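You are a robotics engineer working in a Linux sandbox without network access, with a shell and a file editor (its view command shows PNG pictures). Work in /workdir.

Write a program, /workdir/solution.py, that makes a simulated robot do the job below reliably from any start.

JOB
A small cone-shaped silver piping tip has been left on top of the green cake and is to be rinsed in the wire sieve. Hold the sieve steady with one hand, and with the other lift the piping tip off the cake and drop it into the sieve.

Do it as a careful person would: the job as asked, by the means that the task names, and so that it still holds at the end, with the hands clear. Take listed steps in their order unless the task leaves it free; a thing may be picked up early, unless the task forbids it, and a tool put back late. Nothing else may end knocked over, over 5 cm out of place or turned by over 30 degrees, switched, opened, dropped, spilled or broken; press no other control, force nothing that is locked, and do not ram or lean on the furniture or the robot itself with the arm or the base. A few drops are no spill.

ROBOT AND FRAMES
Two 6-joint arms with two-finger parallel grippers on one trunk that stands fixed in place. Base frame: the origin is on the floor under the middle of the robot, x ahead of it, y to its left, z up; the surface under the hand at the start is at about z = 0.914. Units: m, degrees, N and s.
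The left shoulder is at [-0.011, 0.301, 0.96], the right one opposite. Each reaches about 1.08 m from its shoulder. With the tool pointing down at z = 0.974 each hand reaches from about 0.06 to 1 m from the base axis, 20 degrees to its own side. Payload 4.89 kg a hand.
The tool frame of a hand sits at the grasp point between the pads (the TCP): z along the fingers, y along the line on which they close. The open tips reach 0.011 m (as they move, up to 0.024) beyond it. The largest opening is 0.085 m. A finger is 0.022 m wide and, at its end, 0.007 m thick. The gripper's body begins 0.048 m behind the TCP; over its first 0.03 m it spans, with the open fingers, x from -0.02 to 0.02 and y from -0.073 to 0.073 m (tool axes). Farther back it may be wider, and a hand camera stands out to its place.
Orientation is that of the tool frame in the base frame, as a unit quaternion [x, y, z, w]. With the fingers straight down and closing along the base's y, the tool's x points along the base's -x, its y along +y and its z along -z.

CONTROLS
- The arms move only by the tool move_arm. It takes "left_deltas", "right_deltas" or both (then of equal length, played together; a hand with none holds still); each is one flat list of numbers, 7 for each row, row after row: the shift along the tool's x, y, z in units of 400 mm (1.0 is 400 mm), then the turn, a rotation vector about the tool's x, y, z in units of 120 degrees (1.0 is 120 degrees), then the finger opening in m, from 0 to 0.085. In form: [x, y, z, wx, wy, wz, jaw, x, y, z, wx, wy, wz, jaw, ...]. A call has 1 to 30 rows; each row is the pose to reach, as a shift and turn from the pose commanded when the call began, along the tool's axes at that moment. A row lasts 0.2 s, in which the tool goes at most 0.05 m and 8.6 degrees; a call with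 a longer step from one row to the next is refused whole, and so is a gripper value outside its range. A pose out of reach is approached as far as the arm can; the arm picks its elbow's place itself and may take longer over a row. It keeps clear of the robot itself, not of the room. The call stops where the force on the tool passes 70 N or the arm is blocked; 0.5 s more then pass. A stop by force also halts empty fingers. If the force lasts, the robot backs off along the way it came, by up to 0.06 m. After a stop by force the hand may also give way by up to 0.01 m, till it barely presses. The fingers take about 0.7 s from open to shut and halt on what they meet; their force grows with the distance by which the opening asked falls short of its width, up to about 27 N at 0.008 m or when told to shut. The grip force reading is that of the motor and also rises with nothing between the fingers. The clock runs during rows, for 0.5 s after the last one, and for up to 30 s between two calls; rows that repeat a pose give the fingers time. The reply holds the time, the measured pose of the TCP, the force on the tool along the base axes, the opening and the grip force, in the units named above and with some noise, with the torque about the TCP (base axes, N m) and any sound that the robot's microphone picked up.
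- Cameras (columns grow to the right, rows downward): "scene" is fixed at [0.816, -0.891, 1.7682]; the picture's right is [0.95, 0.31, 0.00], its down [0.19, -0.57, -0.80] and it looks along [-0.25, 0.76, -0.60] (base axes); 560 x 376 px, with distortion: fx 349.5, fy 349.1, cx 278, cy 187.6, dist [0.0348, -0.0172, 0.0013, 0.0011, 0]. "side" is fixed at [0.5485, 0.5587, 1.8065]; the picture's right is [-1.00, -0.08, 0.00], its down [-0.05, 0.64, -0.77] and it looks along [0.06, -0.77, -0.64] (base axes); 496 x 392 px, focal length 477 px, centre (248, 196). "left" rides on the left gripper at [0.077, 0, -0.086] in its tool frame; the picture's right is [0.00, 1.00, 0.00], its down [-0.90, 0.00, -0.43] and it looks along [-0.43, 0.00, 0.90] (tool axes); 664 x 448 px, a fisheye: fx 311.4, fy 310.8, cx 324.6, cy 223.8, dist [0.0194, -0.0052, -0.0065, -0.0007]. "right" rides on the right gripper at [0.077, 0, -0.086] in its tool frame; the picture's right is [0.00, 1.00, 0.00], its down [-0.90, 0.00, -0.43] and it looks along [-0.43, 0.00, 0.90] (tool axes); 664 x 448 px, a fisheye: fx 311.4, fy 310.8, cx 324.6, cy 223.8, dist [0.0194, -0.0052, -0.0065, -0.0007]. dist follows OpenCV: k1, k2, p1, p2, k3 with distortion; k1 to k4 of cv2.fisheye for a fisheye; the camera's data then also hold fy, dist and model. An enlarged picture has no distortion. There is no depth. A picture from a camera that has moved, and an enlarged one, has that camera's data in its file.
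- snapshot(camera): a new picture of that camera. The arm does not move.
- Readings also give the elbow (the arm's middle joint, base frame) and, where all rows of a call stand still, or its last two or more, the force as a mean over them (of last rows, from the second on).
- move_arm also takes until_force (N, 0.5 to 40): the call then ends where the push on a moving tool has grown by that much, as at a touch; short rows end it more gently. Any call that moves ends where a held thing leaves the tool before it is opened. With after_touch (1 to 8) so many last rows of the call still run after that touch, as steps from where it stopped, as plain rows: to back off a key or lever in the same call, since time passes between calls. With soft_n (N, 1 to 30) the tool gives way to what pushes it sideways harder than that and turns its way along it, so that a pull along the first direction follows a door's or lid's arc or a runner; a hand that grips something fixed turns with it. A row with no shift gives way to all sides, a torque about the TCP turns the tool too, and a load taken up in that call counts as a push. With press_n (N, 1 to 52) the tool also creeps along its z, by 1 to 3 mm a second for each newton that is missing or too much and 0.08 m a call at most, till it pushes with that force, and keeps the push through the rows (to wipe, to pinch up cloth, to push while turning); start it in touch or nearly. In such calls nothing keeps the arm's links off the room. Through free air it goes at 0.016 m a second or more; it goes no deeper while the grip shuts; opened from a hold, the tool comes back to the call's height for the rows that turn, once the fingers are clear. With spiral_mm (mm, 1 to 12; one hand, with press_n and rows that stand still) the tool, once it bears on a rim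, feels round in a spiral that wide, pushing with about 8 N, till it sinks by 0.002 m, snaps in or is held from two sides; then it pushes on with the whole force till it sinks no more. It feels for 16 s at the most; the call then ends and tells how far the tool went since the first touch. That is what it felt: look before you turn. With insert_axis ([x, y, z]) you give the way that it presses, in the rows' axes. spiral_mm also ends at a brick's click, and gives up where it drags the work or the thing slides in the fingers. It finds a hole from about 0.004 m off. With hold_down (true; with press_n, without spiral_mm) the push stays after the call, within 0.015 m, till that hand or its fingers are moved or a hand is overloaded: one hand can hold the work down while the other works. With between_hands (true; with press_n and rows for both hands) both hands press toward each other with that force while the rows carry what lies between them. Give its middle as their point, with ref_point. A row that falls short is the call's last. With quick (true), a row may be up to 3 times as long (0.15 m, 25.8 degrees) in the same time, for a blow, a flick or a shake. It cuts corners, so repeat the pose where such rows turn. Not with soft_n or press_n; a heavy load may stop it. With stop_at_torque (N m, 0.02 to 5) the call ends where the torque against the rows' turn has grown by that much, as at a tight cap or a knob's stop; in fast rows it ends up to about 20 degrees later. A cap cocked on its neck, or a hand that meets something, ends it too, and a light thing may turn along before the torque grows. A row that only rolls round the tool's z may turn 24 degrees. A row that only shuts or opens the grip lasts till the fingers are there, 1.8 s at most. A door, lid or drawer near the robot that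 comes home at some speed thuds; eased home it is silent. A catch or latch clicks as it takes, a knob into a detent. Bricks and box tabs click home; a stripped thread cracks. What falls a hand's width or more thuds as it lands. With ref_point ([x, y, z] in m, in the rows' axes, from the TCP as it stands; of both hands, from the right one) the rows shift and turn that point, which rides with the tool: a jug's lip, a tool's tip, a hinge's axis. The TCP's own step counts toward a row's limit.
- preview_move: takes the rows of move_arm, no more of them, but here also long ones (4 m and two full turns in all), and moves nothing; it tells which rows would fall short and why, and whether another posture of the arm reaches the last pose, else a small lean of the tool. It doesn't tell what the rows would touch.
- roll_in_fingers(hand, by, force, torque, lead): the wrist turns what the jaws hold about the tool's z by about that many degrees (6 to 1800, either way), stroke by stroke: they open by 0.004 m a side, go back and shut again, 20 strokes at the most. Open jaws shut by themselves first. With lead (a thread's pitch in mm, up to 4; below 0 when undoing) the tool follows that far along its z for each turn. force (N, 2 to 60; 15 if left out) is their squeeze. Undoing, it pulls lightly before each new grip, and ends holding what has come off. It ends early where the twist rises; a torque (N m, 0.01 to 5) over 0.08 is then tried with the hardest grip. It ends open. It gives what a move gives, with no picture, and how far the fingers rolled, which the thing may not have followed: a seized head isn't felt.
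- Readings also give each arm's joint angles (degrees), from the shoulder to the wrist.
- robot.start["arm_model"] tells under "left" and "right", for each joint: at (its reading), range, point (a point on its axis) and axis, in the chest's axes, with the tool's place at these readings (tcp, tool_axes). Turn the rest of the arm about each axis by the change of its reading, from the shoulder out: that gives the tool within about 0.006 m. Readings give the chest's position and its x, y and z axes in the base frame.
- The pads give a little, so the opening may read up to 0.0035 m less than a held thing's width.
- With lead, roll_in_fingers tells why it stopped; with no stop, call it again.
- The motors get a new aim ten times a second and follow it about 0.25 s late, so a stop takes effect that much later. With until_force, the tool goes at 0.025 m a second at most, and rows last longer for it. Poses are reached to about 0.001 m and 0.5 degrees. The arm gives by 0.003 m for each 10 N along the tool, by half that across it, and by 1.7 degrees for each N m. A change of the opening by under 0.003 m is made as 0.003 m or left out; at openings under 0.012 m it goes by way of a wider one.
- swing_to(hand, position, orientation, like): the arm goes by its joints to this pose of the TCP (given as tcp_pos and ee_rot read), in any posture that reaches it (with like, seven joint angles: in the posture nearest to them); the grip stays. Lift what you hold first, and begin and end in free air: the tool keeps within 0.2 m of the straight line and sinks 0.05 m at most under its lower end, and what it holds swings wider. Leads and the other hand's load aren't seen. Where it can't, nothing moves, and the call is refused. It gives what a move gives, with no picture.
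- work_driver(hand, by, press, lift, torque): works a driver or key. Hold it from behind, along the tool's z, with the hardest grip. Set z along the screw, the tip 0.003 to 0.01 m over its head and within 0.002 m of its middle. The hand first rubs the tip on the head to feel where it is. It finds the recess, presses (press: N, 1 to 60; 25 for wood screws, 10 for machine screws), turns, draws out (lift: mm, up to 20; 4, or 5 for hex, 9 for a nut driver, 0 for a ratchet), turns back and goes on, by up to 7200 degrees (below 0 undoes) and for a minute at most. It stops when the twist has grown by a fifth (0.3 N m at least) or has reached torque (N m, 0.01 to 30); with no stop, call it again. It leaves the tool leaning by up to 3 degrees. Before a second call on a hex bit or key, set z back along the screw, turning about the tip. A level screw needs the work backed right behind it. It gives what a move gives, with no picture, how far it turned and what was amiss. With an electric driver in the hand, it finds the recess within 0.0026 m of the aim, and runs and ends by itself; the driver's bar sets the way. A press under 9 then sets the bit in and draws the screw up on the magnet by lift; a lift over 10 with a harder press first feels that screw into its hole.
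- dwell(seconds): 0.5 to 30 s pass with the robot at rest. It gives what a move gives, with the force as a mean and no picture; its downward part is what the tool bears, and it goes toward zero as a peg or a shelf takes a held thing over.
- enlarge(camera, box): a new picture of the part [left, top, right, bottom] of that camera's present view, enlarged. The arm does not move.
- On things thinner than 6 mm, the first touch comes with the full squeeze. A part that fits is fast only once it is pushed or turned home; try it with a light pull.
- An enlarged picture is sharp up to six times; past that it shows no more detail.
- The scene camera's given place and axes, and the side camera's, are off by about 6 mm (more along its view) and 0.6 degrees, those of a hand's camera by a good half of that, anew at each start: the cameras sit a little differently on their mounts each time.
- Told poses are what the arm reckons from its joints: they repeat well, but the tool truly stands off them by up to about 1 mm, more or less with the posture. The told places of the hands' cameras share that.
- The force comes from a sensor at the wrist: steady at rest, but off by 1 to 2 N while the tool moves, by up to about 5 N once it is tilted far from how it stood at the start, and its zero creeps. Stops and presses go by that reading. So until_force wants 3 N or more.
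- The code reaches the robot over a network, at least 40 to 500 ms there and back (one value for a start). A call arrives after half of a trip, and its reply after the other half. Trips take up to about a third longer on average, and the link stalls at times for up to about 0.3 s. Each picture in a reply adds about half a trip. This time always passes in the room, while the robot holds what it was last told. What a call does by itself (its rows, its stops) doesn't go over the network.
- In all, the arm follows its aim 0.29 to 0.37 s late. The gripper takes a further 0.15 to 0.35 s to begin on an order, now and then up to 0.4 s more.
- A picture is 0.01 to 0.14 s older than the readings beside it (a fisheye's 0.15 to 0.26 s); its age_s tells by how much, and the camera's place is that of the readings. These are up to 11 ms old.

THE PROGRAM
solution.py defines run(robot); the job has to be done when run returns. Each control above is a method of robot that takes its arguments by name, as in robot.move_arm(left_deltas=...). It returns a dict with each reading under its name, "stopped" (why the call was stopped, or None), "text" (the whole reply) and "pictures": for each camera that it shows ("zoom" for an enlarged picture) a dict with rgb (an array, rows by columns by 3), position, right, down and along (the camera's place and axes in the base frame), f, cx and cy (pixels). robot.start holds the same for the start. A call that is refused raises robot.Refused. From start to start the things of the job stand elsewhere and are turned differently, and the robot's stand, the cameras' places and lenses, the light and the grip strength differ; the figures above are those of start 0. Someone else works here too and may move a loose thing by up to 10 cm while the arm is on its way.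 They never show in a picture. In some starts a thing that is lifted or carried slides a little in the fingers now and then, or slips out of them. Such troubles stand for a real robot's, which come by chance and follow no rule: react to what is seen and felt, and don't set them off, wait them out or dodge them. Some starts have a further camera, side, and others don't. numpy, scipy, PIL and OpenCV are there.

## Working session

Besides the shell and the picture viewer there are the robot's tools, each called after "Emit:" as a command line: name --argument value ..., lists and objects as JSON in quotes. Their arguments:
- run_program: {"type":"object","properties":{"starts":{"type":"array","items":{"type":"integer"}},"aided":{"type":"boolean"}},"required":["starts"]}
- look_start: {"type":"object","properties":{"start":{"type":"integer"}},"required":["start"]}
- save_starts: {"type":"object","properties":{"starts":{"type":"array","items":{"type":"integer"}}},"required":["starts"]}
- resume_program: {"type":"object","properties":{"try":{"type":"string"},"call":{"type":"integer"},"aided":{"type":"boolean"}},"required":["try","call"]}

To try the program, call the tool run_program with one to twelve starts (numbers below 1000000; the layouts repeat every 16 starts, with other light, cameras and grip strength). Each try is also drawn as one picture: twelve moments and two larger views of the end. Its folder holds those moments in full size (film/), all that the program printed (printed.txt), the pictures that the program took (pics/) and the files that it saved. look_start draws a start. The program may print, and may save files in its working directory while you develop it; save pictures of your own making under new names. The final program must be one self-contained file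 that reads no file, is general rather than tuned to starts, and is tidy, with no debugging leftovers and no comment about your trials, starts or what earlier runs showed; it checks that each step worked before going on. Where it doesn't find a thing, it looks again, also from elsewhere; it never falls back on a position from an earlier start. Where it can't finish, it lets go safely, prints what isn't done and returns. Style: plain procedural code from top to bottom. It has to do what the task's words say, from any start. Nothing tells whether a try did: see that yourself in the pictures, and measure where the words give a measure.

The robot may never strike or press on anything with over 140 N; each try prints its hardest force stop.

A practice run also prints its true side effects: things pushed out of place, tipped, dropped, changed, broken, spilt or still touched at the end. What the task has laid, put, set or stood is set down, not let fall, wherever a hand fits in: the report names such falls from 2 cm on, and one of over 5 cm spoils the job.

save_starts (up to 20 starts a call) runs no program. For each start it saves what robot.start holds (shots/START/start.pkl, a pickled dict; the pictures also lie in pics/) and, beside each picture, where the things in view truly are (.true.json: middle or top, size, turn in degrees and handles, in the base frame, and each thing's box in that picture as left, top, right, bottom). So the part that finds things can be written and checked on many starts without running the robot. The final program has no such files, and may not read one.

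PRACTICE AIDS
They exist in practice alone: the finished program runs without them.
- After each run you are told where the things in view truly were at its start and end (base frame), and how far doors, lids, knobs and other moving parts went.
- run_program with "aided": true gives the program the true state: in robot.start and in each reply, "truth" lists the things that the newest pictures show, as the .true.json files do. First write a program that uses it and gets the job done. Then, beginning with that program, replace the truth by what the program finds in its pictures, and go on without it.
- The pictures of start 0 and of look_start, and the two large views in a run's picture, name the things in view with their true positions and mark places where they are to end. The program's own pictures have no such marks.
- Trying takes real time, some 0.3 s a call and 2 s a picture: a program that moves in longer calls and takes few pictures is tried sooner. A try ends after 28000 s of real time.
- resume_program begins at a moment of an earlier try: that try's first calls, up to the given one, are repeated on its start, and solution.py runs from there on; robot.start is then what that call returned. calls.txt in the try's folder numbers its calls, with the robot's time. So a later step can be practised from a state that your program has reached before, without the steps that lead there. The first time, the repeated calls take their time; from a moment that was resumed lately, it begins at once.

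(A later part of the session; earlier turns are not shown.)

View /workdir/pics/m.png

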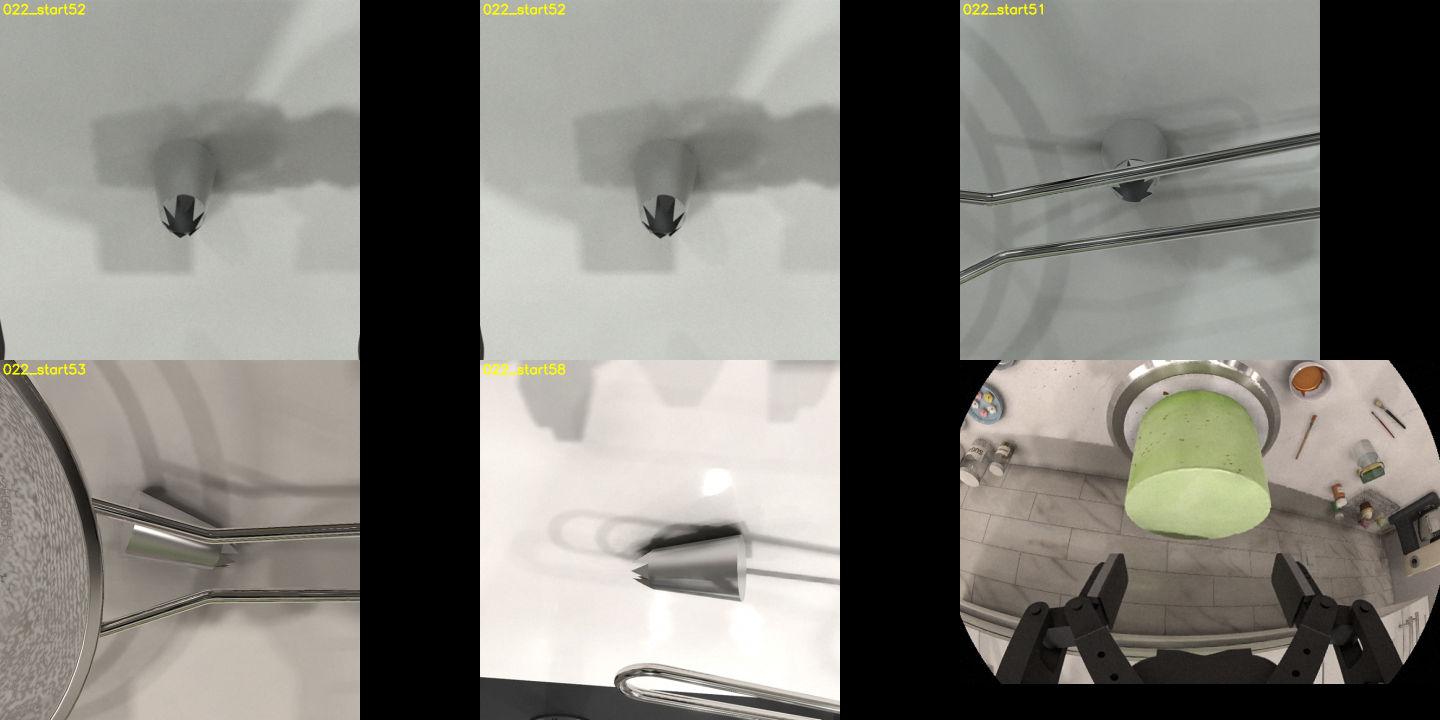

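```bash
cd /workdir && cat dev/mk.sh && wc dev/main.py && sed -n 1,420p dev/main.py
```

```text
#!/bin/bash
# mk.sh SLIP SEED : dev build;  mk.sh final : clean build
cd /workdir
if [ "$1" = final ]; then grep -v "^ *note(" dev/main.py > solution.py; else (cat dev/main.py; echo "SLIP=$1; SEED=${2:-0}; MODE=\"$3\""; cat dev/harness.py) > solution.py; fi
python3 -m py_compile solution.py
  930  5775 43816 dev/main.py
"""Hold the wire sieve with the right hand; with the left, lift the piping tip off the cake and drop it in.

A hand's pose is the array (x, y, z, heading, pitch): the TCP, the heading of the fingers and their angle below
level, in degrees. The jaws always close level, with the hand's camera below or behind the fingers.
The dict `job` holds the newest reading and all that has been found so far.
"""
import cv2
import numpy as np
from scipy.ndimage import map_coordinates
from scipy.spatial.transform import Rotation

UP = np.array([0.0, 0.0, 1.0])
OPEN = 0.085
WRIST = 0.242  # from the TCP back to the wrist's bend
COUNTER = 0.914

# The sieve's pose is (x, y, heading of the handle, lean toward the handle), taken at the middle of the rim.
SIEVE_LEANS = (6.3, 21.3)  # standing on its bottom, and rocked over till the handle rests on the counter
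RIM_Z = COUNTER + 0.078
RIM_RADIUS = 0.0865
HOOK_WIRE = [(-0.0905, 0.0155), (-0.1046, 0.0137), (-0.110, 0.008), (-0.110, 0.0)]
HANDLE_WIRE = [(0.0905, 0.0188), (0.120, 0.009), (0.2274, 0.0116), (0.2344, 0.008), (0.238, 0.0)]
SIEVE_GRIPS = [(0.166, 0.0255), (-0.1066, 0.033)]  # handle and hook: place along the sieve, width

# Round things, as (height, radius) of their circles.
PLATTER_TOP = COUNTER + 0.132
PLATTER_RADIUS = 0.152
CAKE_TOP = PLATTER_TOP + 0.151
CAKE_RADIUS = 0.104
CAKE = [(PLATTER_TOP, CAKE_RADIUS), (CAKE_TOP, CAKE_RADIUS)]
BOWL = [(0.0, 0.087), (-0.012, 0.085), (-0.03, 0.079), (-0.048, 0.069), (-0.064, 0.056)]
TIP = [(0.0, 0.0125), (0.033, 0.0079), (0.042, 0.0038)]
TEETH = [(0.035, 0.005), (0.038, 0.003)]  # inside the star at the tip's point
LEAST_LIKENESS, GOOD_LIKENESS = 0.39, 0.55

# The wall cupboard and its bar handles, as boxes (low corner, high corner) about the cake's axis.
CUPBOARD = [((-0.02, -0.6, 1.38), (0.4, 1.5, 2.5)), ((-0.06, -0.24, 1.405), (0.0, -0.14, 1.6))]


# ---------------------------------------------------------------- geometry

def unit(v):
    return v / np.linalg.norm(v, axis=-1, keepdims=True)


def heading(degrees):
    a = np.radians(degrees)
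    return np.stack([np.cos(a), np.sin(a), np.zeros_like(a)], axis=-1)


def wrapped(degrees):
    return (degrees + 180) % 360 - 180


def grid(*axes):
    return np.stack(np.meshgrid(*axes, indexing="ij"), axis=-1).reshape(-1, len(axes))


def climb(score, best, steps, rounds):
    """Pattern search for the highest score, halving the steps each round; score takes many tries at once."""
    steps = np.array(steps, float)
    pattern = grid(*[np.arange(-2, 3) if step else [0] for step in steps])
    for level in range(rounds):
        for _ in range(5):
            tries = best + pattern * steps / 2 ** level
            values = score(tries)
            k = np.argmax(values)
            best = tries[k]
            if np.abs(pattern[k]).max() < 2:
                break
    return best, values[k]


def round_body(base, axis, circles):
    """Points on the circles of a round thing."""
    a = np.linspace(0, 2 * np.pi, 32, endpoint=False)[:, None]
    side = unit(np.cross(axis, UP if abs(axis[2]) < 0.5 else [1.0, 0.0, 0.0]))
    circle = np.cos(a) * side + np.sin(a) * np.cross(axis, side)
    return np.vstack([base + height * axis + radius * circle for height, radius in circles])


def on_sieve(poses, points):
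    """Where points (along, across) of the rim's plane lie, for each of the sieve's poses."""
    poses = np.atleast_2d(poses)
    level = heading(poses[:, 2])[:, None]
    lean = np.radians(poses[:, 3])[:, None, None]
    middle = np.column_stack([poses[:, :2], np.interp(poses[:, 3], SIEVE_LEANS, (RIM_Z, RIM_Z + 0.0075))])[:, None]
    return middle + points[:, :1] * (np.cos(lean) * level - np.sin(lean) * UP) + points[:, 1:] * np.cross(UP, level)


def sieve_wires():
    """Points on the rim, the hook and the handle, each with its outward direction."""
    ring = heading(np.arange(0.0, 360.0, 4.0))[:, :2]
    wires = [(RIM_RADIUS * ring, ring)]
    for corners in (np.array(HOOK_WIRE), np.array(HANDLE_WIRE)):
        points, outward = [], []
        for a, b in zip(corners, corners[1:]):
            n = int(np.linalg.norm(b - a) / 0.003) + 1
            points += [a + (k + 0.5) / n * (b - a) for k in range(n)]
            outward += [np.sign(a[0]) * unit(np.array([a[1] - b[1], b[0] - a[0]]))] * n
        wires.append(tuple(np.vstack([half, np.array(half) * [1, -1]]) for half in (points, outward)))
    return wires


def bowl_bottom(sieve):
    return np.array([sieve[0], sieve[1], COUNTER]) + 0.01 * heading(sieve[2])


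def is_on_cake(place):
    return place[2] > CAKE_TOP - 0.01


def tip_body(place, turn, circles):
    """Circles of the tip at a place on a surface: standing (turn None), or lying with its point toward that heading."""
    if turn is None:
        return round_body(place, UP, circles)
    axis = unit(heading(turn) - 0.14 * UP)
    return round_body(place + 0.010 * UP - 0.016 * axis, axis, circles)


# ---------------------------------------------------------------- cameras

def project(cam, points):
    x, y, z = np.array([cam["right"], cam["down"], cam["along"]]) @ (np.reshape(points, (-1, 3)) - cam["position"]).T
    k = cam.get("dist")
    if cam.get("model") == "fisheye":
        r = np.hypot(x, y) + 1e-12
        t = np.arctan2(r, z)
        scale = t * np.polyval([k[3], k[2], k[1], k[0], 1], t * t) / r
        u, v = x * scale, y * scale
    else:
        u, v = x / np.maximum(z, 1e-3), y / np.maximum(z, 1e-3)
        if k is not None:
            r2 = np.minimum(u * u + v * v, 2.0)
            scale = np.polyval([k[4], k[1], k[0], 1], r2)
            u, v = (u * scale + 2 * k[2] * u * v + k[3] * (r2 + 2 * u * u),
                    v * scale + 2 * k[3] * u * v + k[2] * (r2 + 2 * v * v))
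    return np.column_stack([cam["cx"] + cam["f"] * u, cam["cy"] + cam.get("fy", cam["f"]) * v])


def rays(cam, pixels):
    """Unit directions, in the base frame, in which these pixels look."""
    bent = (np.reshape(pixels, (-1, 2)) - [cam["cx"], cam["cy"]]) / [cam["f"], cam.get("fy", cam["f"])]
    k = cam.get("dist")
    if cam.get("model") == "fisheye":
        r = np.linalg.norm(bent, axis=1) + 1e-12
        t = r
        for _ in range(6):
            t = r / np.polyval([k[3], k[2], k[1], k[0], 1], t * t)
        local = np.column_stack([bent * (np.sin(t) / r)[:, None], np.cos(t)])
    else:
        if k is not None:
            bent = cv2.undistortPoints(bent[:, None], np.eye(3), np.array(k, float))[:, 0]
        local = unit(np.column_stack([bent, np.ones(len(bent))]))
    return local @ np.array([cam["right"], cam["down"], cam["along"]])


def on_level(cam, pixel, z):
    """Where a pixel's ray meets the level z."""
    ray = rays(cam, pixel)[0]
    return cam["position"] + ray * (z - cam["position"][2]) / min(ray[2], -1e-3)


def pixels_per_m(cam, point):
    return cam["f"] / np.linalg.norm(point - cam["position"])


def read(image, pixels):
    return map_coordinates(image, pixels.T[::-1], order=1, cval=np.nan)


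def sample(image, cam, points):
    return read(image, project(cam, points)).reshape(points.shape[:-1])


def brightness(cam, blur):
    return np.log(cv2.GaussianBlur(cam["rgb"].astype(np.float32).mean(axis=2), (0, 0), blur) + 8)


def greenness(cam):
    return np.log(cv2.GaussianBlur(cam["rgb"].astype(np.float32), (0, 0), 1.0) + 20) @ np.float32([-0.35, 1, -0.65])


def neutral_greenness(cam):
    """The camera's colour cast, from the white and grey that fill most of a wide picture."""
    top = cam["rgb"].max(axis=2)
    return np.median(greenness(cam)[(top > 60) & (top < 250)])


def mount_error(cam, reading, hand):
    """How far a hand's camera sits from its told place (tool axes), from where it sees the open fingers."""
    tcp, axes = tool_frame(reading, hand)
    image = brightness(cam, 0.8)
    edge, outward = [], []
    for side in (-1, 1):
        y = side * OPEN / 2
        corners = np.array([[0.011, y + side * 0.007, 0.011], [0.011, y, 0.011], [-0.011, y, 0.011], [-0.011, y, -0.026]])
        for a, b, out in zip(corners, corners[1:], ([0.7, 0, 0.7], [0, -side, 0], [0, -side, 0])):
            edge += [a + t * (b - a) for t in np.linspace(0.1, 0.9, 8)]
            outward += [out] * 8
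    outward = np.array(outward) @ axes.T

    def score(shifts, reach=0.0005):
        at = tcp + (np.array(edge) - shifts[:, None]) @ axes.T
        step = sample(image, cam, at + reach * outward) - sample(image, cam, at - reach * outward)
        return np.tanh(np.nan_to_num(step)).mean(axis=1)

    span = np.arange(-0.012, 0.0121, 0.0015)
    tries = grid(span, span, 1.5 * span)
    shift, value = climb(score, tries[np.argmax(score(tries, 0.001))], [0.0005] * 3, 3)
    return shift if value > 0.2 else np.zeros(3)


def corrected(job, cam, name):
    """The picture, with a hand's camera at its true place."""
    position = np.array(cam["position"], float)
    if name in job["mount"]:
        position += tool_frame(job["reading"], name)[1] @ job["mount"][name]
    return dict(cam, position=position)


def picture(robot, job, name):
    return corrected(job, robot.snapshot(camera=name)["pictures"][name], name)


def close_up(robot, job, wide, points):
    """An enlarged picture of these points, from the left hand, whose present wide picture is given."""
    pixels = project(wide, points)
    size = np.array(wide["rgb"].shape[1::-1])
    low = np.clip(pixels.min(axis=0) - 8, 0, size - 60)
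    high = np.clip(pixels.max(axis=0) + 8, low + 60, size)
    reply = robot.enlarge(camera="left", box=[int(v) for v in (*low, *high)])
    return corrected(job, reply["pictures"]["zoom"], "left")


# ---------------------------------------------------------------- finding things in a picture

def blobs(mask):
    """The labels of a mask's patches, and (label, area, middle) of each patch, the largest first."""
    opened = cv2.morphologyEx(mask.astype(np.uint8), cv2.MORPH_OPEN, np.ones((3, 3), np.uint8))
    count, labels, stats, middles = cv2.connectedComponentsWithStats(opened)
    return labels, sorted(((k, stats[k, cv2.CC_STAT_AREA], middles[k]) for k in range(1, count)), key=lambda b: -b[1])


def filled_hull(shape, pixels):
    return cv2.fillConvexPoly(np.zeros(shape, np.uint8), cv2.convexHull(np.round(pixels).astype(np.int32)), 1) > 0


def outline(cam, body):
    """Pixels all round a convex body's outline, and at each the way outward, in pixels for a metre."""
    hull = cv2.convexHull(project(cam, body).astype(np.float32))[:, 0]
    hull = np.vstack([hull, hull[:1]])
    run = np.r_[0, np.cumsum(np.linalg.norm(np.diff(hull, axis=0), axis=1))]
    at = np.linspace(0, run[-1], 96, endpoint=False)
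    edge = np.column_stack([np.interp(at, run, hull[:, k]) for k in (0, 1)])
    outward = unit(np.roll(edge, -1, axis=0) - np.roll(edge, 1, axis=0) + 1e-9)[:, ::-1] * [1, -1]
    return edge, outward * pixels_per_m(cam, body.mean(axis=0))


def steps_across(image, line, low, high):
    """How much the image rises from low to high (m, outward) at each point of an outline."""
    edge, outward = line
    return np.nan_to_num(read(image, edge + high * outward) - read(image, edge + low * outward))


def rim_places(thin, cam, leans):
    """For each lean, the three places where thin lines look most like the sieve's rim, as (x, y, lean)."""
    xs, ys, zs = np.arange(0.2, 0.85, 0.003), np.arange(-0.7, 0.7, 0.003), RIM_Z + np.arange(-0.02, 0.045, 0.01)
    layers = np.nan_to_num(sample(thin, cam, grid(xs, ys, zs))).reshape(len(xs), len(ys), len(zs))
    dx, dy = np.mgrid[-35:36, -35:36] * 0.003
    radius, sector = np.hypot(dx, dy), np.degrees(np.arctan2(dy, dx)) % 360 // 30
    arcs = []
    for k in range(12):
        on, beside = ((sector == k) & (abs(radius - r) < 0.005) for r in (RIM_RADIUS - 0.002, RIM_RADIUS + 0.011))
        arcs.append(cv2.filter2D(layers, -1, on / on.sum() - beside / beside.sum()))
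    places = []
    for lean in leans:
        heights = on_sieve([0, 0, 0, lean], RIM_RADIUS * heading(np.arange(0.0, 360.0, 30.0))[:, :2])[0, :, 2]
        levels = np.abs(heights[:, None] - zs).argmin(axis=1)
        rings = [[arc[..., level] for arc, level in zip(arcs, np.roll(levels, k))] for k in range(12)]
        rims = np.sort(rings, axis=1)[:, 1:8].mean(axis=1).max(axis=0)
        for _ in range(3):
            i, j = np.unravel_index(np.argmax(rims), rims.shape)
            rims[max(0, i - 15):i + 16, max(0, j - 15):j + 16] = -1
            places.append((xs[i], ys[j], lean))
    return places


def sieve_in(cam, last=None, held=False):
    """The sieve's pose, by matching its rim, hook and handle to thin dark lines; None if it isn't there.

    The pose in which it was last seen is tried too. Fingers hide the end that they hold, so a held sieve
    keeps that pose's heading and lean.
    """
    scale = cam["f"] / (1.1 * (cam["position"][2] - RIM_Z))
    kernel = cv2.getStructuringElement(cv2.MORPH_ELLIPSE, (2 * int(0.0045 * scale + 1) + 1,) * 2)
    thin = np.tanh(cv2.morphologyEx(brightness(cam, 0.5), cv2.MORPH_BLACKHAT, kernel) / 0.25)
    thin = cv2.GaussianBlur(thin, (0, 0), max(0.7, 0.0008 * scale))
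    wires = sieve_wires()

    def score(poses, weights=(0.45, 0.1, 0.45)):
        total = 0
        for (points, outward), weight in zip(wires, weights):
            on, beside = (sample(thin, cam, on_sieve(poses, at)) for at in (points, points + 0.006 * outward))
            total = total + weight * np.nan_to_num(on - beside).mean(axis=1)
        return total

    turns, leans = (last[2:3], last[3:]) if held else (np.arange(-180, 180, 15), SIEVE_LEANS)
    far, near = np.arange(-0.021, 0.022, 0.003), (-0.003, 0.0, 0.003)
    guesses = [] if last is None else [last]
    for x, y, lean in rim_places(thin, cam, leans):
        tries = []
        for turn in turns:
            rims = grid(x + far, y + far, [turn], [lean])
            rim = rims[np.argmax(score(rims, weights=[1.0]))]
            tries += list(rim + grid(near, near, [0] if held else np.arange(-7.5, 7.5, 2.5), [0]))
        guesses.append(tries[np.argmax(score(tries))])
    pose, value = max((climb(score, guess, [0.002, 0.002, not held, 0], 3) for guess in guesses), key=lambda fit: fit[1])
    note('sieve', pose, value)
    return pose if value > 0.22 else None


def green_patch(job, cam):
    """How green each pixel is, and the mask of the largest green patch."""
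    green = greenness(cam) - job["neutral"]
    labels, found = blobs(green > 0.11)
    return green, labels == (found[0][0] if found else -1)


def cake_in(job, cam):
    """The foot of the cake's axis (x, y, 0), by matching its outline to the green patch; None if it isn't there."""
    _, patch = green_patch(job, cam)
    if patch.sum() < 1500:
        return None
    image = cv2.GaussianBlur(patch.astype(np.float32), (0, 0), 1.0)
    cake = on_level(cam, np.argwhere(patch).mean(axis=0)[::-1], (PLATTER_TOP + CAKE_TOP) / 2) * [1, 1, 0]

    def score(tries):
        return [steps_across(image, outline(cam, round_body(t, UP, CAKE)), reach, -reach).mean() for t in tries]

    for reach in (0.04, 0.015, 0.005):
        cake, value = climb(score, cake, [reach / 2, reach / 2, 0], 2)
    note('cake', cake, value)
    return cake if value > 0.45 else None


def spots_on_cake(job, cam):
    """Places on the cake's top where something dark and not green stands or lies."""
    green, patch = green_patch(job, cam)
    top = filled_hull(patch.shape, project(cam, round_body(job["cake"], UP, [(CAKE_TOP, CAKE_RADIUS - 0.004)])))
    if (patch & top).sum() < 200:
        return []
    light = brightness(cam, 1.0)
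    inside = top & filled_hull(patch.shape, np.argwhere(patch)[:, ::-1])
    odd = inside & (green < 0.6 * np.median(green[patch & top])) & (light < np.median(light[patch & top]))
    places = [(on_level(cam, middle, CAKE_TOP + 0.015), area) for _, area, middle in blobs(odd)[1][:3]]
    return [place - 0.015 * UP for place, area in places if area / pixels_per_m(cam, place) ** 2 > 15e-6]


def new_dark_spots(before, now, blur):
    """(middle pixel, area in pixels) of what is darker now than it was in a like picture."""
    rows, columns = now["rgb"].shape[:2]
    pixels = grid(np.arange(rows), np.arange(columns))[:, ::-1]
    seen = now["position"] + (now["position"][2] - COUNTER) * rays(now, pixels)
    then = sample(brightness(before, blur), before, seen).reshape(rows, columns)
    light = brightness(now, blur)
    then = np.nan_to_num(then + np.nanmedian(light - then)).astype(np.float32)
    darker = (cv2.erode(then, np.ones((3, 3), np.uint8)) - light > 0.15) & (then > np.median(then) - 0.8)
    return [(middle, area) for _, area, middle in blobs(darker)[1]]


def place_seen(job, cam, pixel):
    """The place, on the cake, its platter or the counter, of a small thing seen at this pixel."""
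    for level, radius in ((CAKE_TOP, CAKE_RADIUS), (PLATTER_TOP, PLATTER_RADIUS), (COUNTER, np.inf)):
        place = on_level(cam, pixel, level + 0.012) - 0.012 * UP
        if np.linalg.norm((place - job["cake"])[:2]) < radius:
            return place


def edge_maps(cam, scale):
    """Sharp edges, as cosine and sine of twice their direction; the strongest of them; and the brightness."""
    light = brightness(cam, 1.0)
    down, right = np.gradient(light - cv2.GaussianBlur(light, (0, 0), max(2.0, 0.0006 * scale)))
    size, twice = np.hypot(down, right), 2 * np.arctan2(down, right)
    size /= np.median(size) + 1e-5
    return np.tanh(size / 6) * np.cos(twice), np.tanh(size / 6) * np.sin(twice), np.tanh(size / 12), light


def tip_likeness(cam, maps, reach, place, turn):
    """The tip's outline is sharp, unlike a shadow's, and its teeth are full of edges. On the cake it is also dark."""
    cosine, sine, strong, light = maps
    edge, outward = outline(cam, tip_body(place, turn, TIP))
    twice = 2 * np.arctan2(outward[:, 1], outward[:, 0])
    sharp = np.nan_to_num(read(cosine, edge) * np.cos(twice) + read(sine, edge) * np.sin(twice)).mean()
    teeth = np.nan_to_num(sample(strong, cam, tip_body(place, turn, TEETH))).mean()
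    fade = np.sqrt(0.0005 / reach)  # blur thins the outline's share, so the others go down with it
    if not is_on_cake(place):
        return 0.7 * sharp + 0.3 * fade * teeth
    dark = np.tanh(steps_across(light, (edge, outward), -reach, reach) / 0.12).mean()
    return 0.45 * sharp + fade * (0.3 * teeth + 0.25 * dark)


def tip_in(cam, near):
    """Fit the tip, standing and lying, about a place, from coarse to fine. Gives (place, turn, likeness)."""
    along = unit((near - cam["position"]) * [1, 1, 0])
    axes = np.array([along, np.cross(UP, along), UP])
    scale = pixels_per_m(cam, near)
    fine = edge_maps(cam, scale)
    maps = {reach: [cv2.GaussianBlur(image, (0, 0), max(0.7, 0.55 * reach * scale)) for image in fine]
            for reach in (0.002, 0.001, 0.0005)}

    def score(tries):
        places = near + np.clip(tries[:, :3], [-1, -1, -0.003], [1, 1, 0.003]) @ axes
        return np.array([tip_likeness(cam, maps[reach], reach, place, turn if lying else None)
                         for place, turn in zip(places, tries[:, 3])])

    fits = []
    for lying in (False, True):
        reach = 0.002
        tries = grid(np.arange(-0.036, 0.037, 0.004), np.arange(-0.03, 0.031, 0.003), [0.0],
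```

```bash
cd /workdir && sed -n 420,1000p dev/main.py
```

```text
        tries = grid(np.arange(-0.036, 0.037, 0.004), np.arange(-0.03, 0.031, 0.003), [0.0],
                     np.arange(-180, 180, 20) if lying else [0])
        values = score(tries)
        for _ in range(3):
            best = tries[np.argmax(values)]
            values[np.all(np.abs(tries - best) < [0.009, 0.004, 1, 30], axis=1)] = -1
            for reach in maps:
                best, value = climb(score, best, reach * np.array([1, 0.5, 0, 3000] if lying else [1, 0.5, 0.4, 0]), 1)
            fits.append((near + best[:2] @ axes[:2], best[3] if lying else None, value))
        if max(fit[2] for fit in fits) > GOOD_LIKENESS:
            break
    note('tip', *max(fits, key=lambda fit: fit[2]))
    return max(fits, key=lambda fit: fit[2])


# ---------------------------------------------------------------- the arms and the room they need

def tool_frame(reading, hand):
    return np.array(reading[hand + "_tcp_pos"]), Rotation.from_quat(reading[hand + "_ee_rot"]).as_matrix()


def tool_axes(pose):
    pitch = np.radians(pose[4])
    z = np.cos(pitch) * heading(pose[3]) - np.sin(pitch) * UP
    y = heading(pose[3] + 90)
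    return np.column_stack([np.cross(y, z), y, z])


def hand_pose(job, hand):
    tcp, axes = tool_frame(job["reading"], hand)
    turn = np.degrees(np.arctan2(-axes[0, 1], axes[1, 1]))
    return np.r_[tcp, turn, np.degrees(np.arctan2(-axes[2, 2], axes[:, 2] @ heading(turn)))]


def shifted(pose, shift):
    return pose + np.r_[shift, 0, 0]


def arm_balls(hand, pose, jaw):
    """Balls (middles, radii) that cover the hand, the wrist and the forearm; None where the pose is out of reach."""
    side = 1 if hand == "left" else -1
    axes = tool_axes(pose)
    shoulder = np.array([0.06, 0.42 * side, 0.96])
    wrist = pose[:3] - WRIST * axes[:, 2]
    out = wrist - shoulder
    if np.hypot(*out[:2]) < 0.18:
        return None
    plane = np.degrees(np.arctan2(out[1], out[0]) + side * np.arcsin(0.134 / np.hypot(*out[:2])))
    inward = heading(plane - 90 * side)
    link = side * unit(np.cross(inward, axes[:, 2]))
    knuckle = wrist - 0.1 * link
    forearm_end = knuckle - 0.127 * inward
    span = forearm_end - shoulder
    length = np.linalg.norm(span)
    if not 0.14 < length < 0.805 or abs(pose[3] - plane) > 150:
        return None
    lift = np.arctan2(span[2], span @ heading(plane)) + np.arccos((0.027 + length ** 2) / (0.85 * length))
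    elbow = shoulder + 0.425 * (np.cos(lift) * heading(plane) + np.sin(lift) * UP)
    balls = [(0.078, 0, -0.098, 0.024), (-0.04, 0, -0.1, 0.03), (0, 0, -0.075, 0.035)]
    balls += [(0, 0, z, 0.047) for z in (-0.125, -0.16, -0.195, -0.23, -0.265)]
    for y in (-1, 1):
        pad = y * (jaw / 2 + 0.004)
        balls += [(0.006, pad, 0.019, 0.005), (-0.006, pad, 0.019, 0.005), (0, pad, 0.003, 0.011),
                  (0, pad + y * 0.008, -0.022, 0.017), (0, y * (0.03 + jaw / 4), -0.055, 0.026)]
    balls = np.array(balls)
    arm = [knuckle, knuckle - 0.02 * link, wrist - 0.05 * link, knuckle - 0.064 * inward, forearm_end - 0.015 * inward,
           *np.linspace(forearm_end, elbow, 8)]
    return np.vstack([pose[:3] + balls[:, :3] @ axes.T, arm]), np.r_[balls[:, 3], np.full(len(arm), 0.052)]


def outside(excess):
    """Distance from a box or cylinder, given by how far a point exceeds each of its bounds; below 0 inside."""
    return np.linalg.norm(np.maximum(excess, 0), axis=1) + np.minimum(excess.max(axis=1), 0)


def obstacles(job, hand):
    """Balls that cover the sieve and the other arm."""
    sieve = job["sieve"]
    middle, ahead, aside = on_sieve(sieve, np.array([[0, 0], [1, 0], [0, 1]]))[0]
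    bowl = round_body(middle, np.cross(ahead - middle, aside - middle), BOWL)
    middles = np.vstack([bowl] + [on_sieve(sieve, points[::3])[0] for points, _ in sieve_wires()[1:]])
    radii = np.full(len(middles), 0.005)
    other = "left" if hand == "right" else "right"
    arm = arm_balls(other, hand_pose(job, other), job["reading"][other + "_grip_width"])
    return (middles, radii) if arm is None else (np.vstack([middles, arm[0]]), np.r_[radii, arm[1] + 0.008])


def clearance(job, hand, poses, jaw):
    """The least room that the arm has on straight ways through these poses; -1 if one is out of reach."""
    things, sizes = obstacles(job, hand)
    samples = [poses[0]]
    for a, b in zip(poses, poses[1:]):
        samples += list(np.linspace(a, b, 2 + int(np.linalg.norm((b - a) / [0.02, 0.02, 0.02, 6, 6])))[1:])
    least = np.inf
    for pose in samples:
        arm = arm_balls(hand, pose, jaw)
        if arm is None:
            return -1.0
        middles, radii = arm
        gaps = [middles[:, 2] - COUNTER, (np.linalg.norm(middles[:, None] - things, axis=2) - sizes).min(axis=1)]
        at = middles - job["cake"]
        for radius, low, high in ((CAKE_RADIUS, PLATTER_TOP, CAKE_TOP), (PLATTER_RADIUS, PLATTER_TOP - 0.028, PLATTER_TOP),
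                                  (0.092, COUNTER, PLATTER_TOP)):
            gaps.append(outside(np.column_stack([np.hypot(*at[:, :2].T) - radius, low - at[:, 2], at[:, 2] - high])))
        gaps += [outside(np.maximum(low - at, at - high)) for low, high in CUPBOARD]
        least = min(least, (np.min(gaps, axis=0) - radii).min())
    return least


def move(robot, job, hand, goal, jaw, step=0.04, **stops):
    """Go straight to a pose. True if the hand got there."""
    start = hand_pose(job, hand)
    tcp, axes = tool_frame(job["reading"], hand)
    count = int(max(np.linalg.norm((goal - start)[:3]) / step, np.linalg.norm((goal - start)[3:]) / 7)) + 1
    if count > 28:
        return (move(robot, job, hand, (start + goal) / 2, jaw, step, **stops)
                and move(robot, job, hand, goal, jaw, step, **stops))
    rows = []
    for pose in [*np.linspace(start, goal, count + 1)[1:], goal, goal]:
        turn = Rotation.from_matrix(axes.T @ tool_axes(pose)).as_rotvec(degrees=True)
        rows += [*(axes.T @ (pose[:3] - tcp) / 0.4), *(turn / 120), jaw]
    job["reading"] = robot.move_arm(**{hand + "_deltas": [float(v) for v in rows]}, **stops)
    miss = np.abs(hand_pose(job, hand) - goal)
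    return not job["reading"]["stopped"] and miss[:3].max() < 0.004 and miss[3:].max() < 3


def set_jaws(robot, job, hand, jaw):
    """Work the fingers with the hand at rest, and give their opening afterwards."""
    job["reading"] = robot.move_arm(**{hand + "_deltas": [0.0, 0.0, 0.0, 0.0, 0.0, 0.0, jaw] * 3})
    return job["reading"][hand + "_grip_width"]


def travel(robot, job, hand, goal, jaw):
    """Go to a pose by a clear way: straight, or else up and back from the cake first. True if the hand got there."""
    start = hand_pose(job, hand)
    width = max(jaw, job["reading"][hand + "_grip_width"])
    ways = [[goal]]
    for height in (1.12, 1.25, 1.33):
        high = [np.r_[min(p[0], job["cake"][0] - 0.22), p[1], max(p[2], height), p[3:]] for p in (start, goal)]
        ways += [[high[0], goal], [high[1], goal], [*high, goal]]
    enough = min(0.02, clearance(job, hand, [start], width) - 0.002, clearance(job, hand, [goal], width) - 0.002)
    rooms = [min(enough, clearance(job, hand, [start, *way], width)) for way in ways]
    note('travel', hand, goal, enough, np.argmax(rooms), max(rooms))
    if max(rooms) < max(-0.02, min(enough, 0.0)):
        return False
    return all(move(robot, job, hand, pose, jaw) for pose in ways[int(np.argmax(rooms))])


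def first_clear(job, hand, poses):
    """The first of these poses at which the open hand has room, or else the one with most."""
    return poses[int(np.argmax([min(0.025, clearance(job, hand, [pose], OPEN)) for pose in poses]))]


# ---------------------------------------------------------------- looking about

def need(success, trouble):
    if not success:
        raise RuntimeError(trouble)


def find_cake(robot, job):
    """Tilt the left hand about its wrist, and look about for the green cake."""
    start = hand_pose(job, "left")
    wrist = start[:3] - WRIST * tool_axes(start)[:, 2]
    for turn, pitch in ((0, 65), (0, 52), (-30, 58), (30, 58)):
        move(robot, job, "left", np.r_[wrist + WRIST * tool_axes([0, 0, 0, turn, pitch])[:, 2], turn, pitch], OPEN)
        job["cake"] = cake_in(job, picture(robot, job, "left"))
        if job["cake"] is not None:
            return
    need(False, "the green cake was not found")


def find_sieve(robot, job):
    """Look down from both hands, and then from a little to their sides, for the sieve."""
    for hand, aside in (("right", 0.0), ("left", 0.0), ("right", -0.15), ("left", 0.2)):
        pose = job["start"][hand] + [0, aside, -0.05 * bool(aside), 0, 0]
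        if np.abs(hand_pose(job, hand) - pose).max() > 0.5 or aside:
            move(robot, job, hand, pose, OPEN)
        job["sieve"] = sieve_in(picture(robot, job, hand))
        if job["sieve"] is not None:
            return
    need(False, "the sieve was not found")


def over_sieve(job):
    """A pose from which the left hand's camera looks down on the whole sieve, on the side away from the right hand."""
    sieve = job["sieve"]
    away = sieve_grip(sieve)[0][3]
    poses = []
    for aside in (0.06, 0.12, 0.18):
        for pitch in (90, 78, 66):
            axes = tool_axes([0, 0, 0, away - 90, pitch])
            poses.append(np.r_[np.r_[sieve[:2], RIM_Z] + aside * heading(away) - 0.185 * axes[:, 2] - 0.005 * axes[:, 0],
                               away - 90, pitch])
    return first_clear(job, "left", poses)


def before_cake(job):
    """A pose from which the left hand's camera sees the cake's top, its platter and the counter in front."""
    return first_clear(job, "left", [np.r_[job["cake"] + [-0.3, 0, z], 0, pitch] for z, pitch in ((1.37, 68), (1.33, 60))])


def look_at_sieve(robot, job, held=False):
    """Measure the sieve anew from above. Gives how far its rim lies from where it was thought to be."""
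    view = over_sieve(job)
    if np.linalg.norm((hand_pose(job, "left") - view)[:3]) > 0.03:
        need(travel(robot, job, "left", view, OPEN), "the left hand could not get over the sieve")
    wide = picture(robot, job, "left")
    corners = on_sieve(job["sieve"], np.array([[-0.12, 0.1], [-0.12, -0.1], [0.25, 0.05], [0.25, -0.05]]))
    sieve = sieve_in(close_up(robot, job, wide, corners), job["sieve"], held)
    if sieve is None:
        sieve = sieve_in(wide, job["sieve"], held)
    if sieve is None:
        move(robot, job, "left", shifted(hand_pose(job, "left"), [-0.03, 0.08, 0.1]), OPEN)
        sieve = sieve_in(picture(robot, job, "left"), job["sieve"], held)
    need(sieve is not None, "the sieve was lost from sight")
    was, now = on_sieve([job["sieve"], sieve], np.array([[-0.06, 0.0], [0.06, 0.0]]))
    job["sieve"] = sieve
    return np.linalg.norm(now - was, axis=1).mean()


def bowl_picture(robot, job, wide):
    return close_up(robot, job, wide, round_body(bowl_bottom(job["sieve"]), UP, [(0.0, 0.07), (0.04, 0.07)]))


def note_surroundings(robot, job):
    """Keep pictures of the empty bowl and of the counter, to tell later where the tip has come to lie."""
    wide = picture(robot, job, "left")
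    job["empty bowl"] = bowl_picture(robot, job, wide)
    job["views"] = [(hand_pose(job, "left"), {"left": wide})]
    need(travel(robot, job, "left", before_cake(job), OPEN), "the left hand could not get before the cake")
    pictures = {name: picture(robot, job, name) for name in robot.start["pictures"] if name != "right"}
    job["views"].append((hand_pose(job, "left"), pictures))
    cake = cake_in(job, pictures["left"])
    if cake is not None:
        job["cake"] = cake


def tip_is_in_sieve(robot, job):
    """Compare the bowl's bottom with how it looked when empty."""
    need(travel(robot, job, "left", job["views"][0][0], OPEN), "the left hand could not get over the sieve")
    now = bowl_picture(robot, job, picture(robot, job, "left"))
    bottom = bowl_bottom(job["sieve"]) + 0.015 * UP
    scale = pixels_per_m(now, bottom)
    area = sum(area for middle, area in new_dark_spots(job["empty bowl"], now, 0.002 * scale)
               if np.linalg.norm(on_level(now, middle, bottom[2]) - bottom) < 0.055)
    note('bowl', area / scale ** 2 * 1e6)
    return area / scale ** 2 > 150e-6


def tip_near(robot, job, wide, places, least=LEAST_LIKENESS):
    """Look closely at each of these places. Gives (place, turn) of the best match with the tip, or None."""
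    best = None
    for near in places:
        cam = close_up(robot, job, wide, round_body(near, UP, [(0.0, 0.055), (0.045, 0.045)]))
        place, turn, likeness = tip_in(cam, near)
        if likeness > least:
            best, least = (place, turn), likeness
        if likeness > GOOD_LIKENESS:
            break
    return best


def tip_on_cake(robot, job):
    """Look for the tip on the cake's top from where the left hand stands."""
    wide = picture(robot, job, "left")
    return tip_near(robot, job, wide, spots_on_cake(job, wide))


def find_tip_on_cake(robot, job):
    """Look at the cake's top from afar, then from nearer and from the sides."""
    views = [job["views"][1][0]] + [np.r_[job["cake"] - 0.17 * heading(turn) + 1.32 * UP, turn, 50] for turn in (0, -35, 20)]
    for view in views:
        if travel(robot, job, "left", view, OPEN):
            tip = tip_on_cake(robot, job)
            if tip is not None:
                return tip
    return None


def find_fallen_tip(robot, job):
    """Find what has changed on the platter and the counter, and look at it from close by."""
    spots = []
    for view, pictures in job["views"]:
        if not travel(robot, job, "left", view, OPEN):
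            continue
        for name, before in pictures.items():
            now = picture(robot, job, name)
            for middle, area in new_dark_spots(before, now, 0.8):
                place = place_seen(job, now, middle)
                size = area / pixels_per_m(now, place) ** 2
                note('spot', name, place, size * 1e6)
                if not is_on_cake(place) and 40e-6 < size < 2500e-6 and 0.2 < place[0] < job["cake"][0] + 0.25:
                    spots.append((min(size, 500e-6) * (2 if name == "left" else 1), place))
        tip = tip_on_cake(robot, job) if view is job["views"][1][0] else None
        if tip is not None:
            return tip
    for _, place in sorted(spots, key=lambda spot: -spot[0])[:5]:
        view = view_of(job, place)
        if travel(robot, job, "left", view, OPEN):
            tip = tip_near(robot, job, picture(robot, job, "left"), [place])
            if tip is not None:
                return tip
    return find_tip_on_cake(robot, job)


def view_of(job, place):
    """A pose from which the left hand looks at a place from close by, and from as steeply above as there is room for."""
    ahead = np.degrees(np.arctan2(job["cake"][1] - place[1], job["cake"][0] - place[0]))
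    turns = [0, -40, 40, -80] if np.linalg.norm((place - job["cake"])[:2]) > 0.25 else np.clip(ahead + np.array([0, -35, 35]), -100, 60)
    poses = [np.r_[place - 0.16 * tool_axes([0, 0, 0, turn, pitch])[:, 2], turn, pitch]
             for pitch in (90, 75, 60, 48) for turn in turns]
    return first_clear(job, "left", poses)


# ---------------------------------------------------------------- the steps of the job

def sieve_grip(sieve):
    """The right hand's pose at the end of the sieve that faces it, the pose before that, and that end's width."""
    along, width = max(SIEVE_GRIPS, key=lambda grip: np.sign(grip[0]) * heading(sieve[2]) @ heading(-110.0))
    turn = wrapped(sieve[2] + 180 * (along > 0))
    point = on_sieve(sieve, np.array([[along, 0.0]]))[0, 0]
    grip = np.r_[point, turn, np.interp(point[0], (0.33, 0.4), (62, 45))]  # steeper close to the trunk
    grip = shifted(grip, -0.011 * tool_axes(grip)[:, 2])
    return grip, shifted(grip, 0.08 * UP - 0.05 * heading(turn)), width


def close_in_on_sieve(robot, job):
    """Bring the open right hand down to its grip in short moves. False as soon as the sieve is seen elsewhere."""
    for share in (0.65, 0.3, 0.0):
        if look_at_sieve(robot, job) > 0.015:
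            return False
        grip, ready, _ = sieve_grip(job["sieve"])
        if not move(robot, job, "right", grip + share * (ready - grip), 0.07, 0.01, until_force=6):
            return False
    return look_at_sieve(robot, job) < 0.01


def hold_sieve(robot, job):
    """Take the sieve by its handle or by its hook, while the left hand's camera watches that it is still there."""
    for _ in range(5):
        job["way out"] = sieve_grip(job["sieve"])[1]
        need(travel(robot, job, "right", job["way out"], 0.07), "the right hand could not get to the sieve")
        if close_in_on_sieve(robot, job):
            job["held width"] = sieve_grip(job["sieve"])[2]
            set_jaws(robot, job, "right", 0.0)
            if sieve_is_held(job) and look_at_sieve(robot, job, held=True) < 0.015:
                return
        let_go_of_sieve(robot, job)
        look_at_sieve(robot, job)
    need(False, "the sieve could not be taken hold of")


def sieve_is_held(job):
    return abs(job["reading"]["right_grip_width"] - job["held width"]) < 0.006


def let_go_of_sieve(robot, job):
    if "way out" in job:
        set_jaws(robot, job, "right", 0.07)
        move(robot, job, "right", job.pop("way out"), 0.07, 0.025)


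def tip_grip(job, tip):
    """How to take the tip: the poses before the grip, at it, lifted and away, and the opening; None if there is no room."""
    place, lie = tip
    if lie is None:
        turns = [(turn, 0.055, abs(turn) / 90) for turn in range(-100, 61, 20)]
    else:
        turns = [(wrapped(lie + quarter + skew), 0.065 if quarter % 180 else 0.05, 2 * bool(quarter % 180) + abs(skew) / 20)
                 for quarter in (0, 90, 180, 270) for skew in (0, -15, 15)]
    easiest = 45 if is_on_cake(place) else 85
    pitches = [(85, 0.004), (70, 0.004), (57, 0.004), (45, 0.004), (39, 0.007)]
    if lie is None:
        pitches.append((33, 0.021))  # flat enough to reach far in under the cupboard, and high enough for the camera
    under_cupboard = max(0.0, place[0] - job["cake"][0] - 0.02) * is_on_cake(place)
    plans = []
    for turn, jaw, cost in turns:
        for pitch, height in pitches:
            axes = tool_axes([0, 0, 0, turn, pitch])
            corner = 0.024 * axes[:, 2] + 0.011 * axes[:, 0]
            lead = max(0.0, corner @ heading(turn) - (0.007 if lie is None else 0.0))
            grip = np.r_[place - lead * heading(turn) + (height - corner[2]) * UP, turn, pitch]
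            ready = shifted(grip, -0.075 * axes[:, 2] - under_cupboard * heading(turn))
            lifted = shifted(grip, max(0.011, 0.02 - under_cupboard / 5) * UP - 0.012 * heading(turn))
            plans.append((cost + abs(pitch - easiest) / 45 + 40 * height + abs(turn + 20) / 400, ready, grip, lifted, jaw))
    for _, ready, grip, lifted, jaw in sorted(plans, key=lambda plan: plan[0]):
        away = off_cake(job, lifted) if is_on_cake(place) else ready
        if (clearance(job, "left", [ready, grip], jaw) > 0.003 and clearance(job, "left", [ready], OPEN) > 0.008
                and clearance(job, "left", [grip, lifted, away], 0.025) > 0.003):
            note('grip', grip, jaw)
            return ready, grip, lifted, away, jaw
    return None


def tip_is_held(job):
    return 0.008 < job["reading"]["left_grip_width"] < 0.047 and job["reading"]["left_grasp_force"] > 3


def line_up_with_tip(robot, job, tip):
    """Go before the tip and look again, till it is where the hand expects it. Gives (tip, plan), or None."""
    plan = tip_grip(job, tip)
    for _ in range(4):
        need(plan is not None, "there is no room to grip the piping tip where it lies")
        ready = plan[0]
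        need(travel(robot, job, "left", ready, OPEN), "the left hand could not get to the piping tip")
        wide = picture(robot, job, "left")
        tip = tip_near(robot, job, wide, [tip[0]] + (spots_on_cake(job, wide) if is_on_cake(tip[0]) else []))
        if tip is None:
            return None
        plan = tip_grip(job, tip)
        if plan is not None and np.all(np.abs(plan[0] - ready) < [0.012, 0.008, 0.016, 21, 7]):
            return tip, plan
    return None


def tip_is_still_at(robot, job, place):
    tip = tip_near(robot, job, picture(robot, job, "left"), [place], least=0.3)
    return tip is not None and np.linalg.norm(tip[0] - place) < 0.02


def pick_tip(robot, job, tip):
    """Close in on the tip, grip it and lift it. True if it is in the fingers then."""
    lined_up = line_up_with_tip(robot, job, tip)
    if lined_up is None:
        return False
    (place, _), (ready, grip, lifted, away, jaw) = lined_up
    set_jaws(robot, job, "left", jaw)
    if (move(robot, job, "left", grip + 0.6 * (ready - grip), jaw, 0.025) and tip_is_still_at(robot, job, place)
            and move(robot, job, "left", grip, jaw, 0.01, until_force=5)):
        set_jaws(robot, job, "left", 0.0)
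        if tip_is_held(job) and move(robot, job, "left", lifted, 0.0, 0.01):
            move(robot, job, "left", away, 0.0)
            return tip_is_held(job)
    set_jaws(robot, job, "left", jaw)
    move(robot, job, "left", ready, jaw, 0.025)
    return False


def off_cake(job, pose):
    """The pose drawn back, at the same height, till the fingers are clear of the cake."""
    while np.linalg.norm((pose[:3] - job["cake"])[:2]) < CAKE_RADIUS + 0.06:
        pose = shifted(pose, -0.01 * heading(pose[3]))
    return pose


def drop_in_sieve(robot, job):
    """Carry the tip over the bowl, lower it to just above the mesh and let it drop."""
    away = sieve_grip(job["sieve"])[0][3]
    lows = [np.r_[bowl_bottom(job["sieve"]) + height * UP, away - 180 + turn, pitch]
            for height in (0.046, 0.06, 0.075, 0.1) for pitch in (78, 72, 88, 60) for turn in (25, 0, 50, -25, 75)]
    ways = [(low, np.r_[low[:2], RIM_Z + 0.078, low[3:]]) for low in lows]
    low, above = max(ways, key=lambda way: min(0.008, clearance(job, "left", way, 0.04)))
    note('drop', low, clearance(job, "left", [low, above], 0.04))
    arrived = travel(robot, job, "left", above, 0.0)
    if not tip_is_held(job):
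        return
    need(arrived, "the piping tip could not be carried to the sieve")
    need(sieve_is_held(job), "the sieve has come out of the right hand")
    if move(robot, job, "left", shifted(low, 0.025 * UP), 0.0, 0.025):
        move(robot, job, "left", low, 0.0, 0.01, until_force=5)
    opening = min(OPEN, job["reading"]["left_grip_width"] + 0.022)
    set_jaws(robot, job, "left", opening)
    need(move(robot, job, "left", above, opening, 0.025), "the left hand could not get out of the sieve")


def set_tip_down(robot, job):
    """Lower the held tip till it touches what is under it, let go and draw back."""
    pose = hand_pose(job, "left")
    move(robot, job, "left", np.r_[pose[:2], COUNTER + 0.03, pose[3:]], 0.0, 0.02, until_force=4)
    set_jaws(robot, job, "left", 0.055)
    move(robot, job, "left", pose, 0.055)


def bring_tip_to_sieve(robot, job):
    """Pick the tip up and drop it in; where it is missed or slips out, find it and try again."""
    tip = find_tip_on_cake(robot, job)
    for _ in range(6):
        need(tip is not None, "the piping tip was not found")
        if not sieve_is_held(job):
            let_go_of_sieve(robot, job)
            hold_sieve(robot, job)
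            note_surroundings(robot, job)
        if pick_tip(robot, job, tip):
            drop_in_sieve(robot, job)
        job["reading"] = robot.dwell(seconds=1.5)
        if tip_is_in_sieve(robot, job):
            return
        tip = find_fallen_tip(robot, job)
    need(False, "the piping tip could not be brought to the sieve")


def run(robot):
    start = robot.start
    job = {"reading": start, "neutral": neutral_greenness(start["pictures"]["left"])}
    job["mount"] = {hand: mount_error(start["pictures"][hand], start, hand) for hand in ("left", "right")}
    job["start"] = {hand: hand_pose(job, hand) for hand in ("left", "right")}
    try:
        find_sieve(robot, job)
        find_cake(robot, job)
        hold_sieve(robot, job)
        note_surroundings(robot, job)
        bring_tip_to_sieve(robot, job)
        let_go_of_sieve(robot, job)
        need(look_at_sieve(robot, job) < 0.03 and tip_is_in_sieve(robot, job), "the sieve moved as it was let go")
        print("Done: the piping tip lies in the sieve.")
    except (RuntimeError, robot.Refused) as trouble:
        print(f"Not done: the piping tip is not known to be in the sieve, because {trouble}.")
        if tip_is_held(job):
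            set_tip_down(robot, job)
        let_go_of_sieve(robot, job)
```

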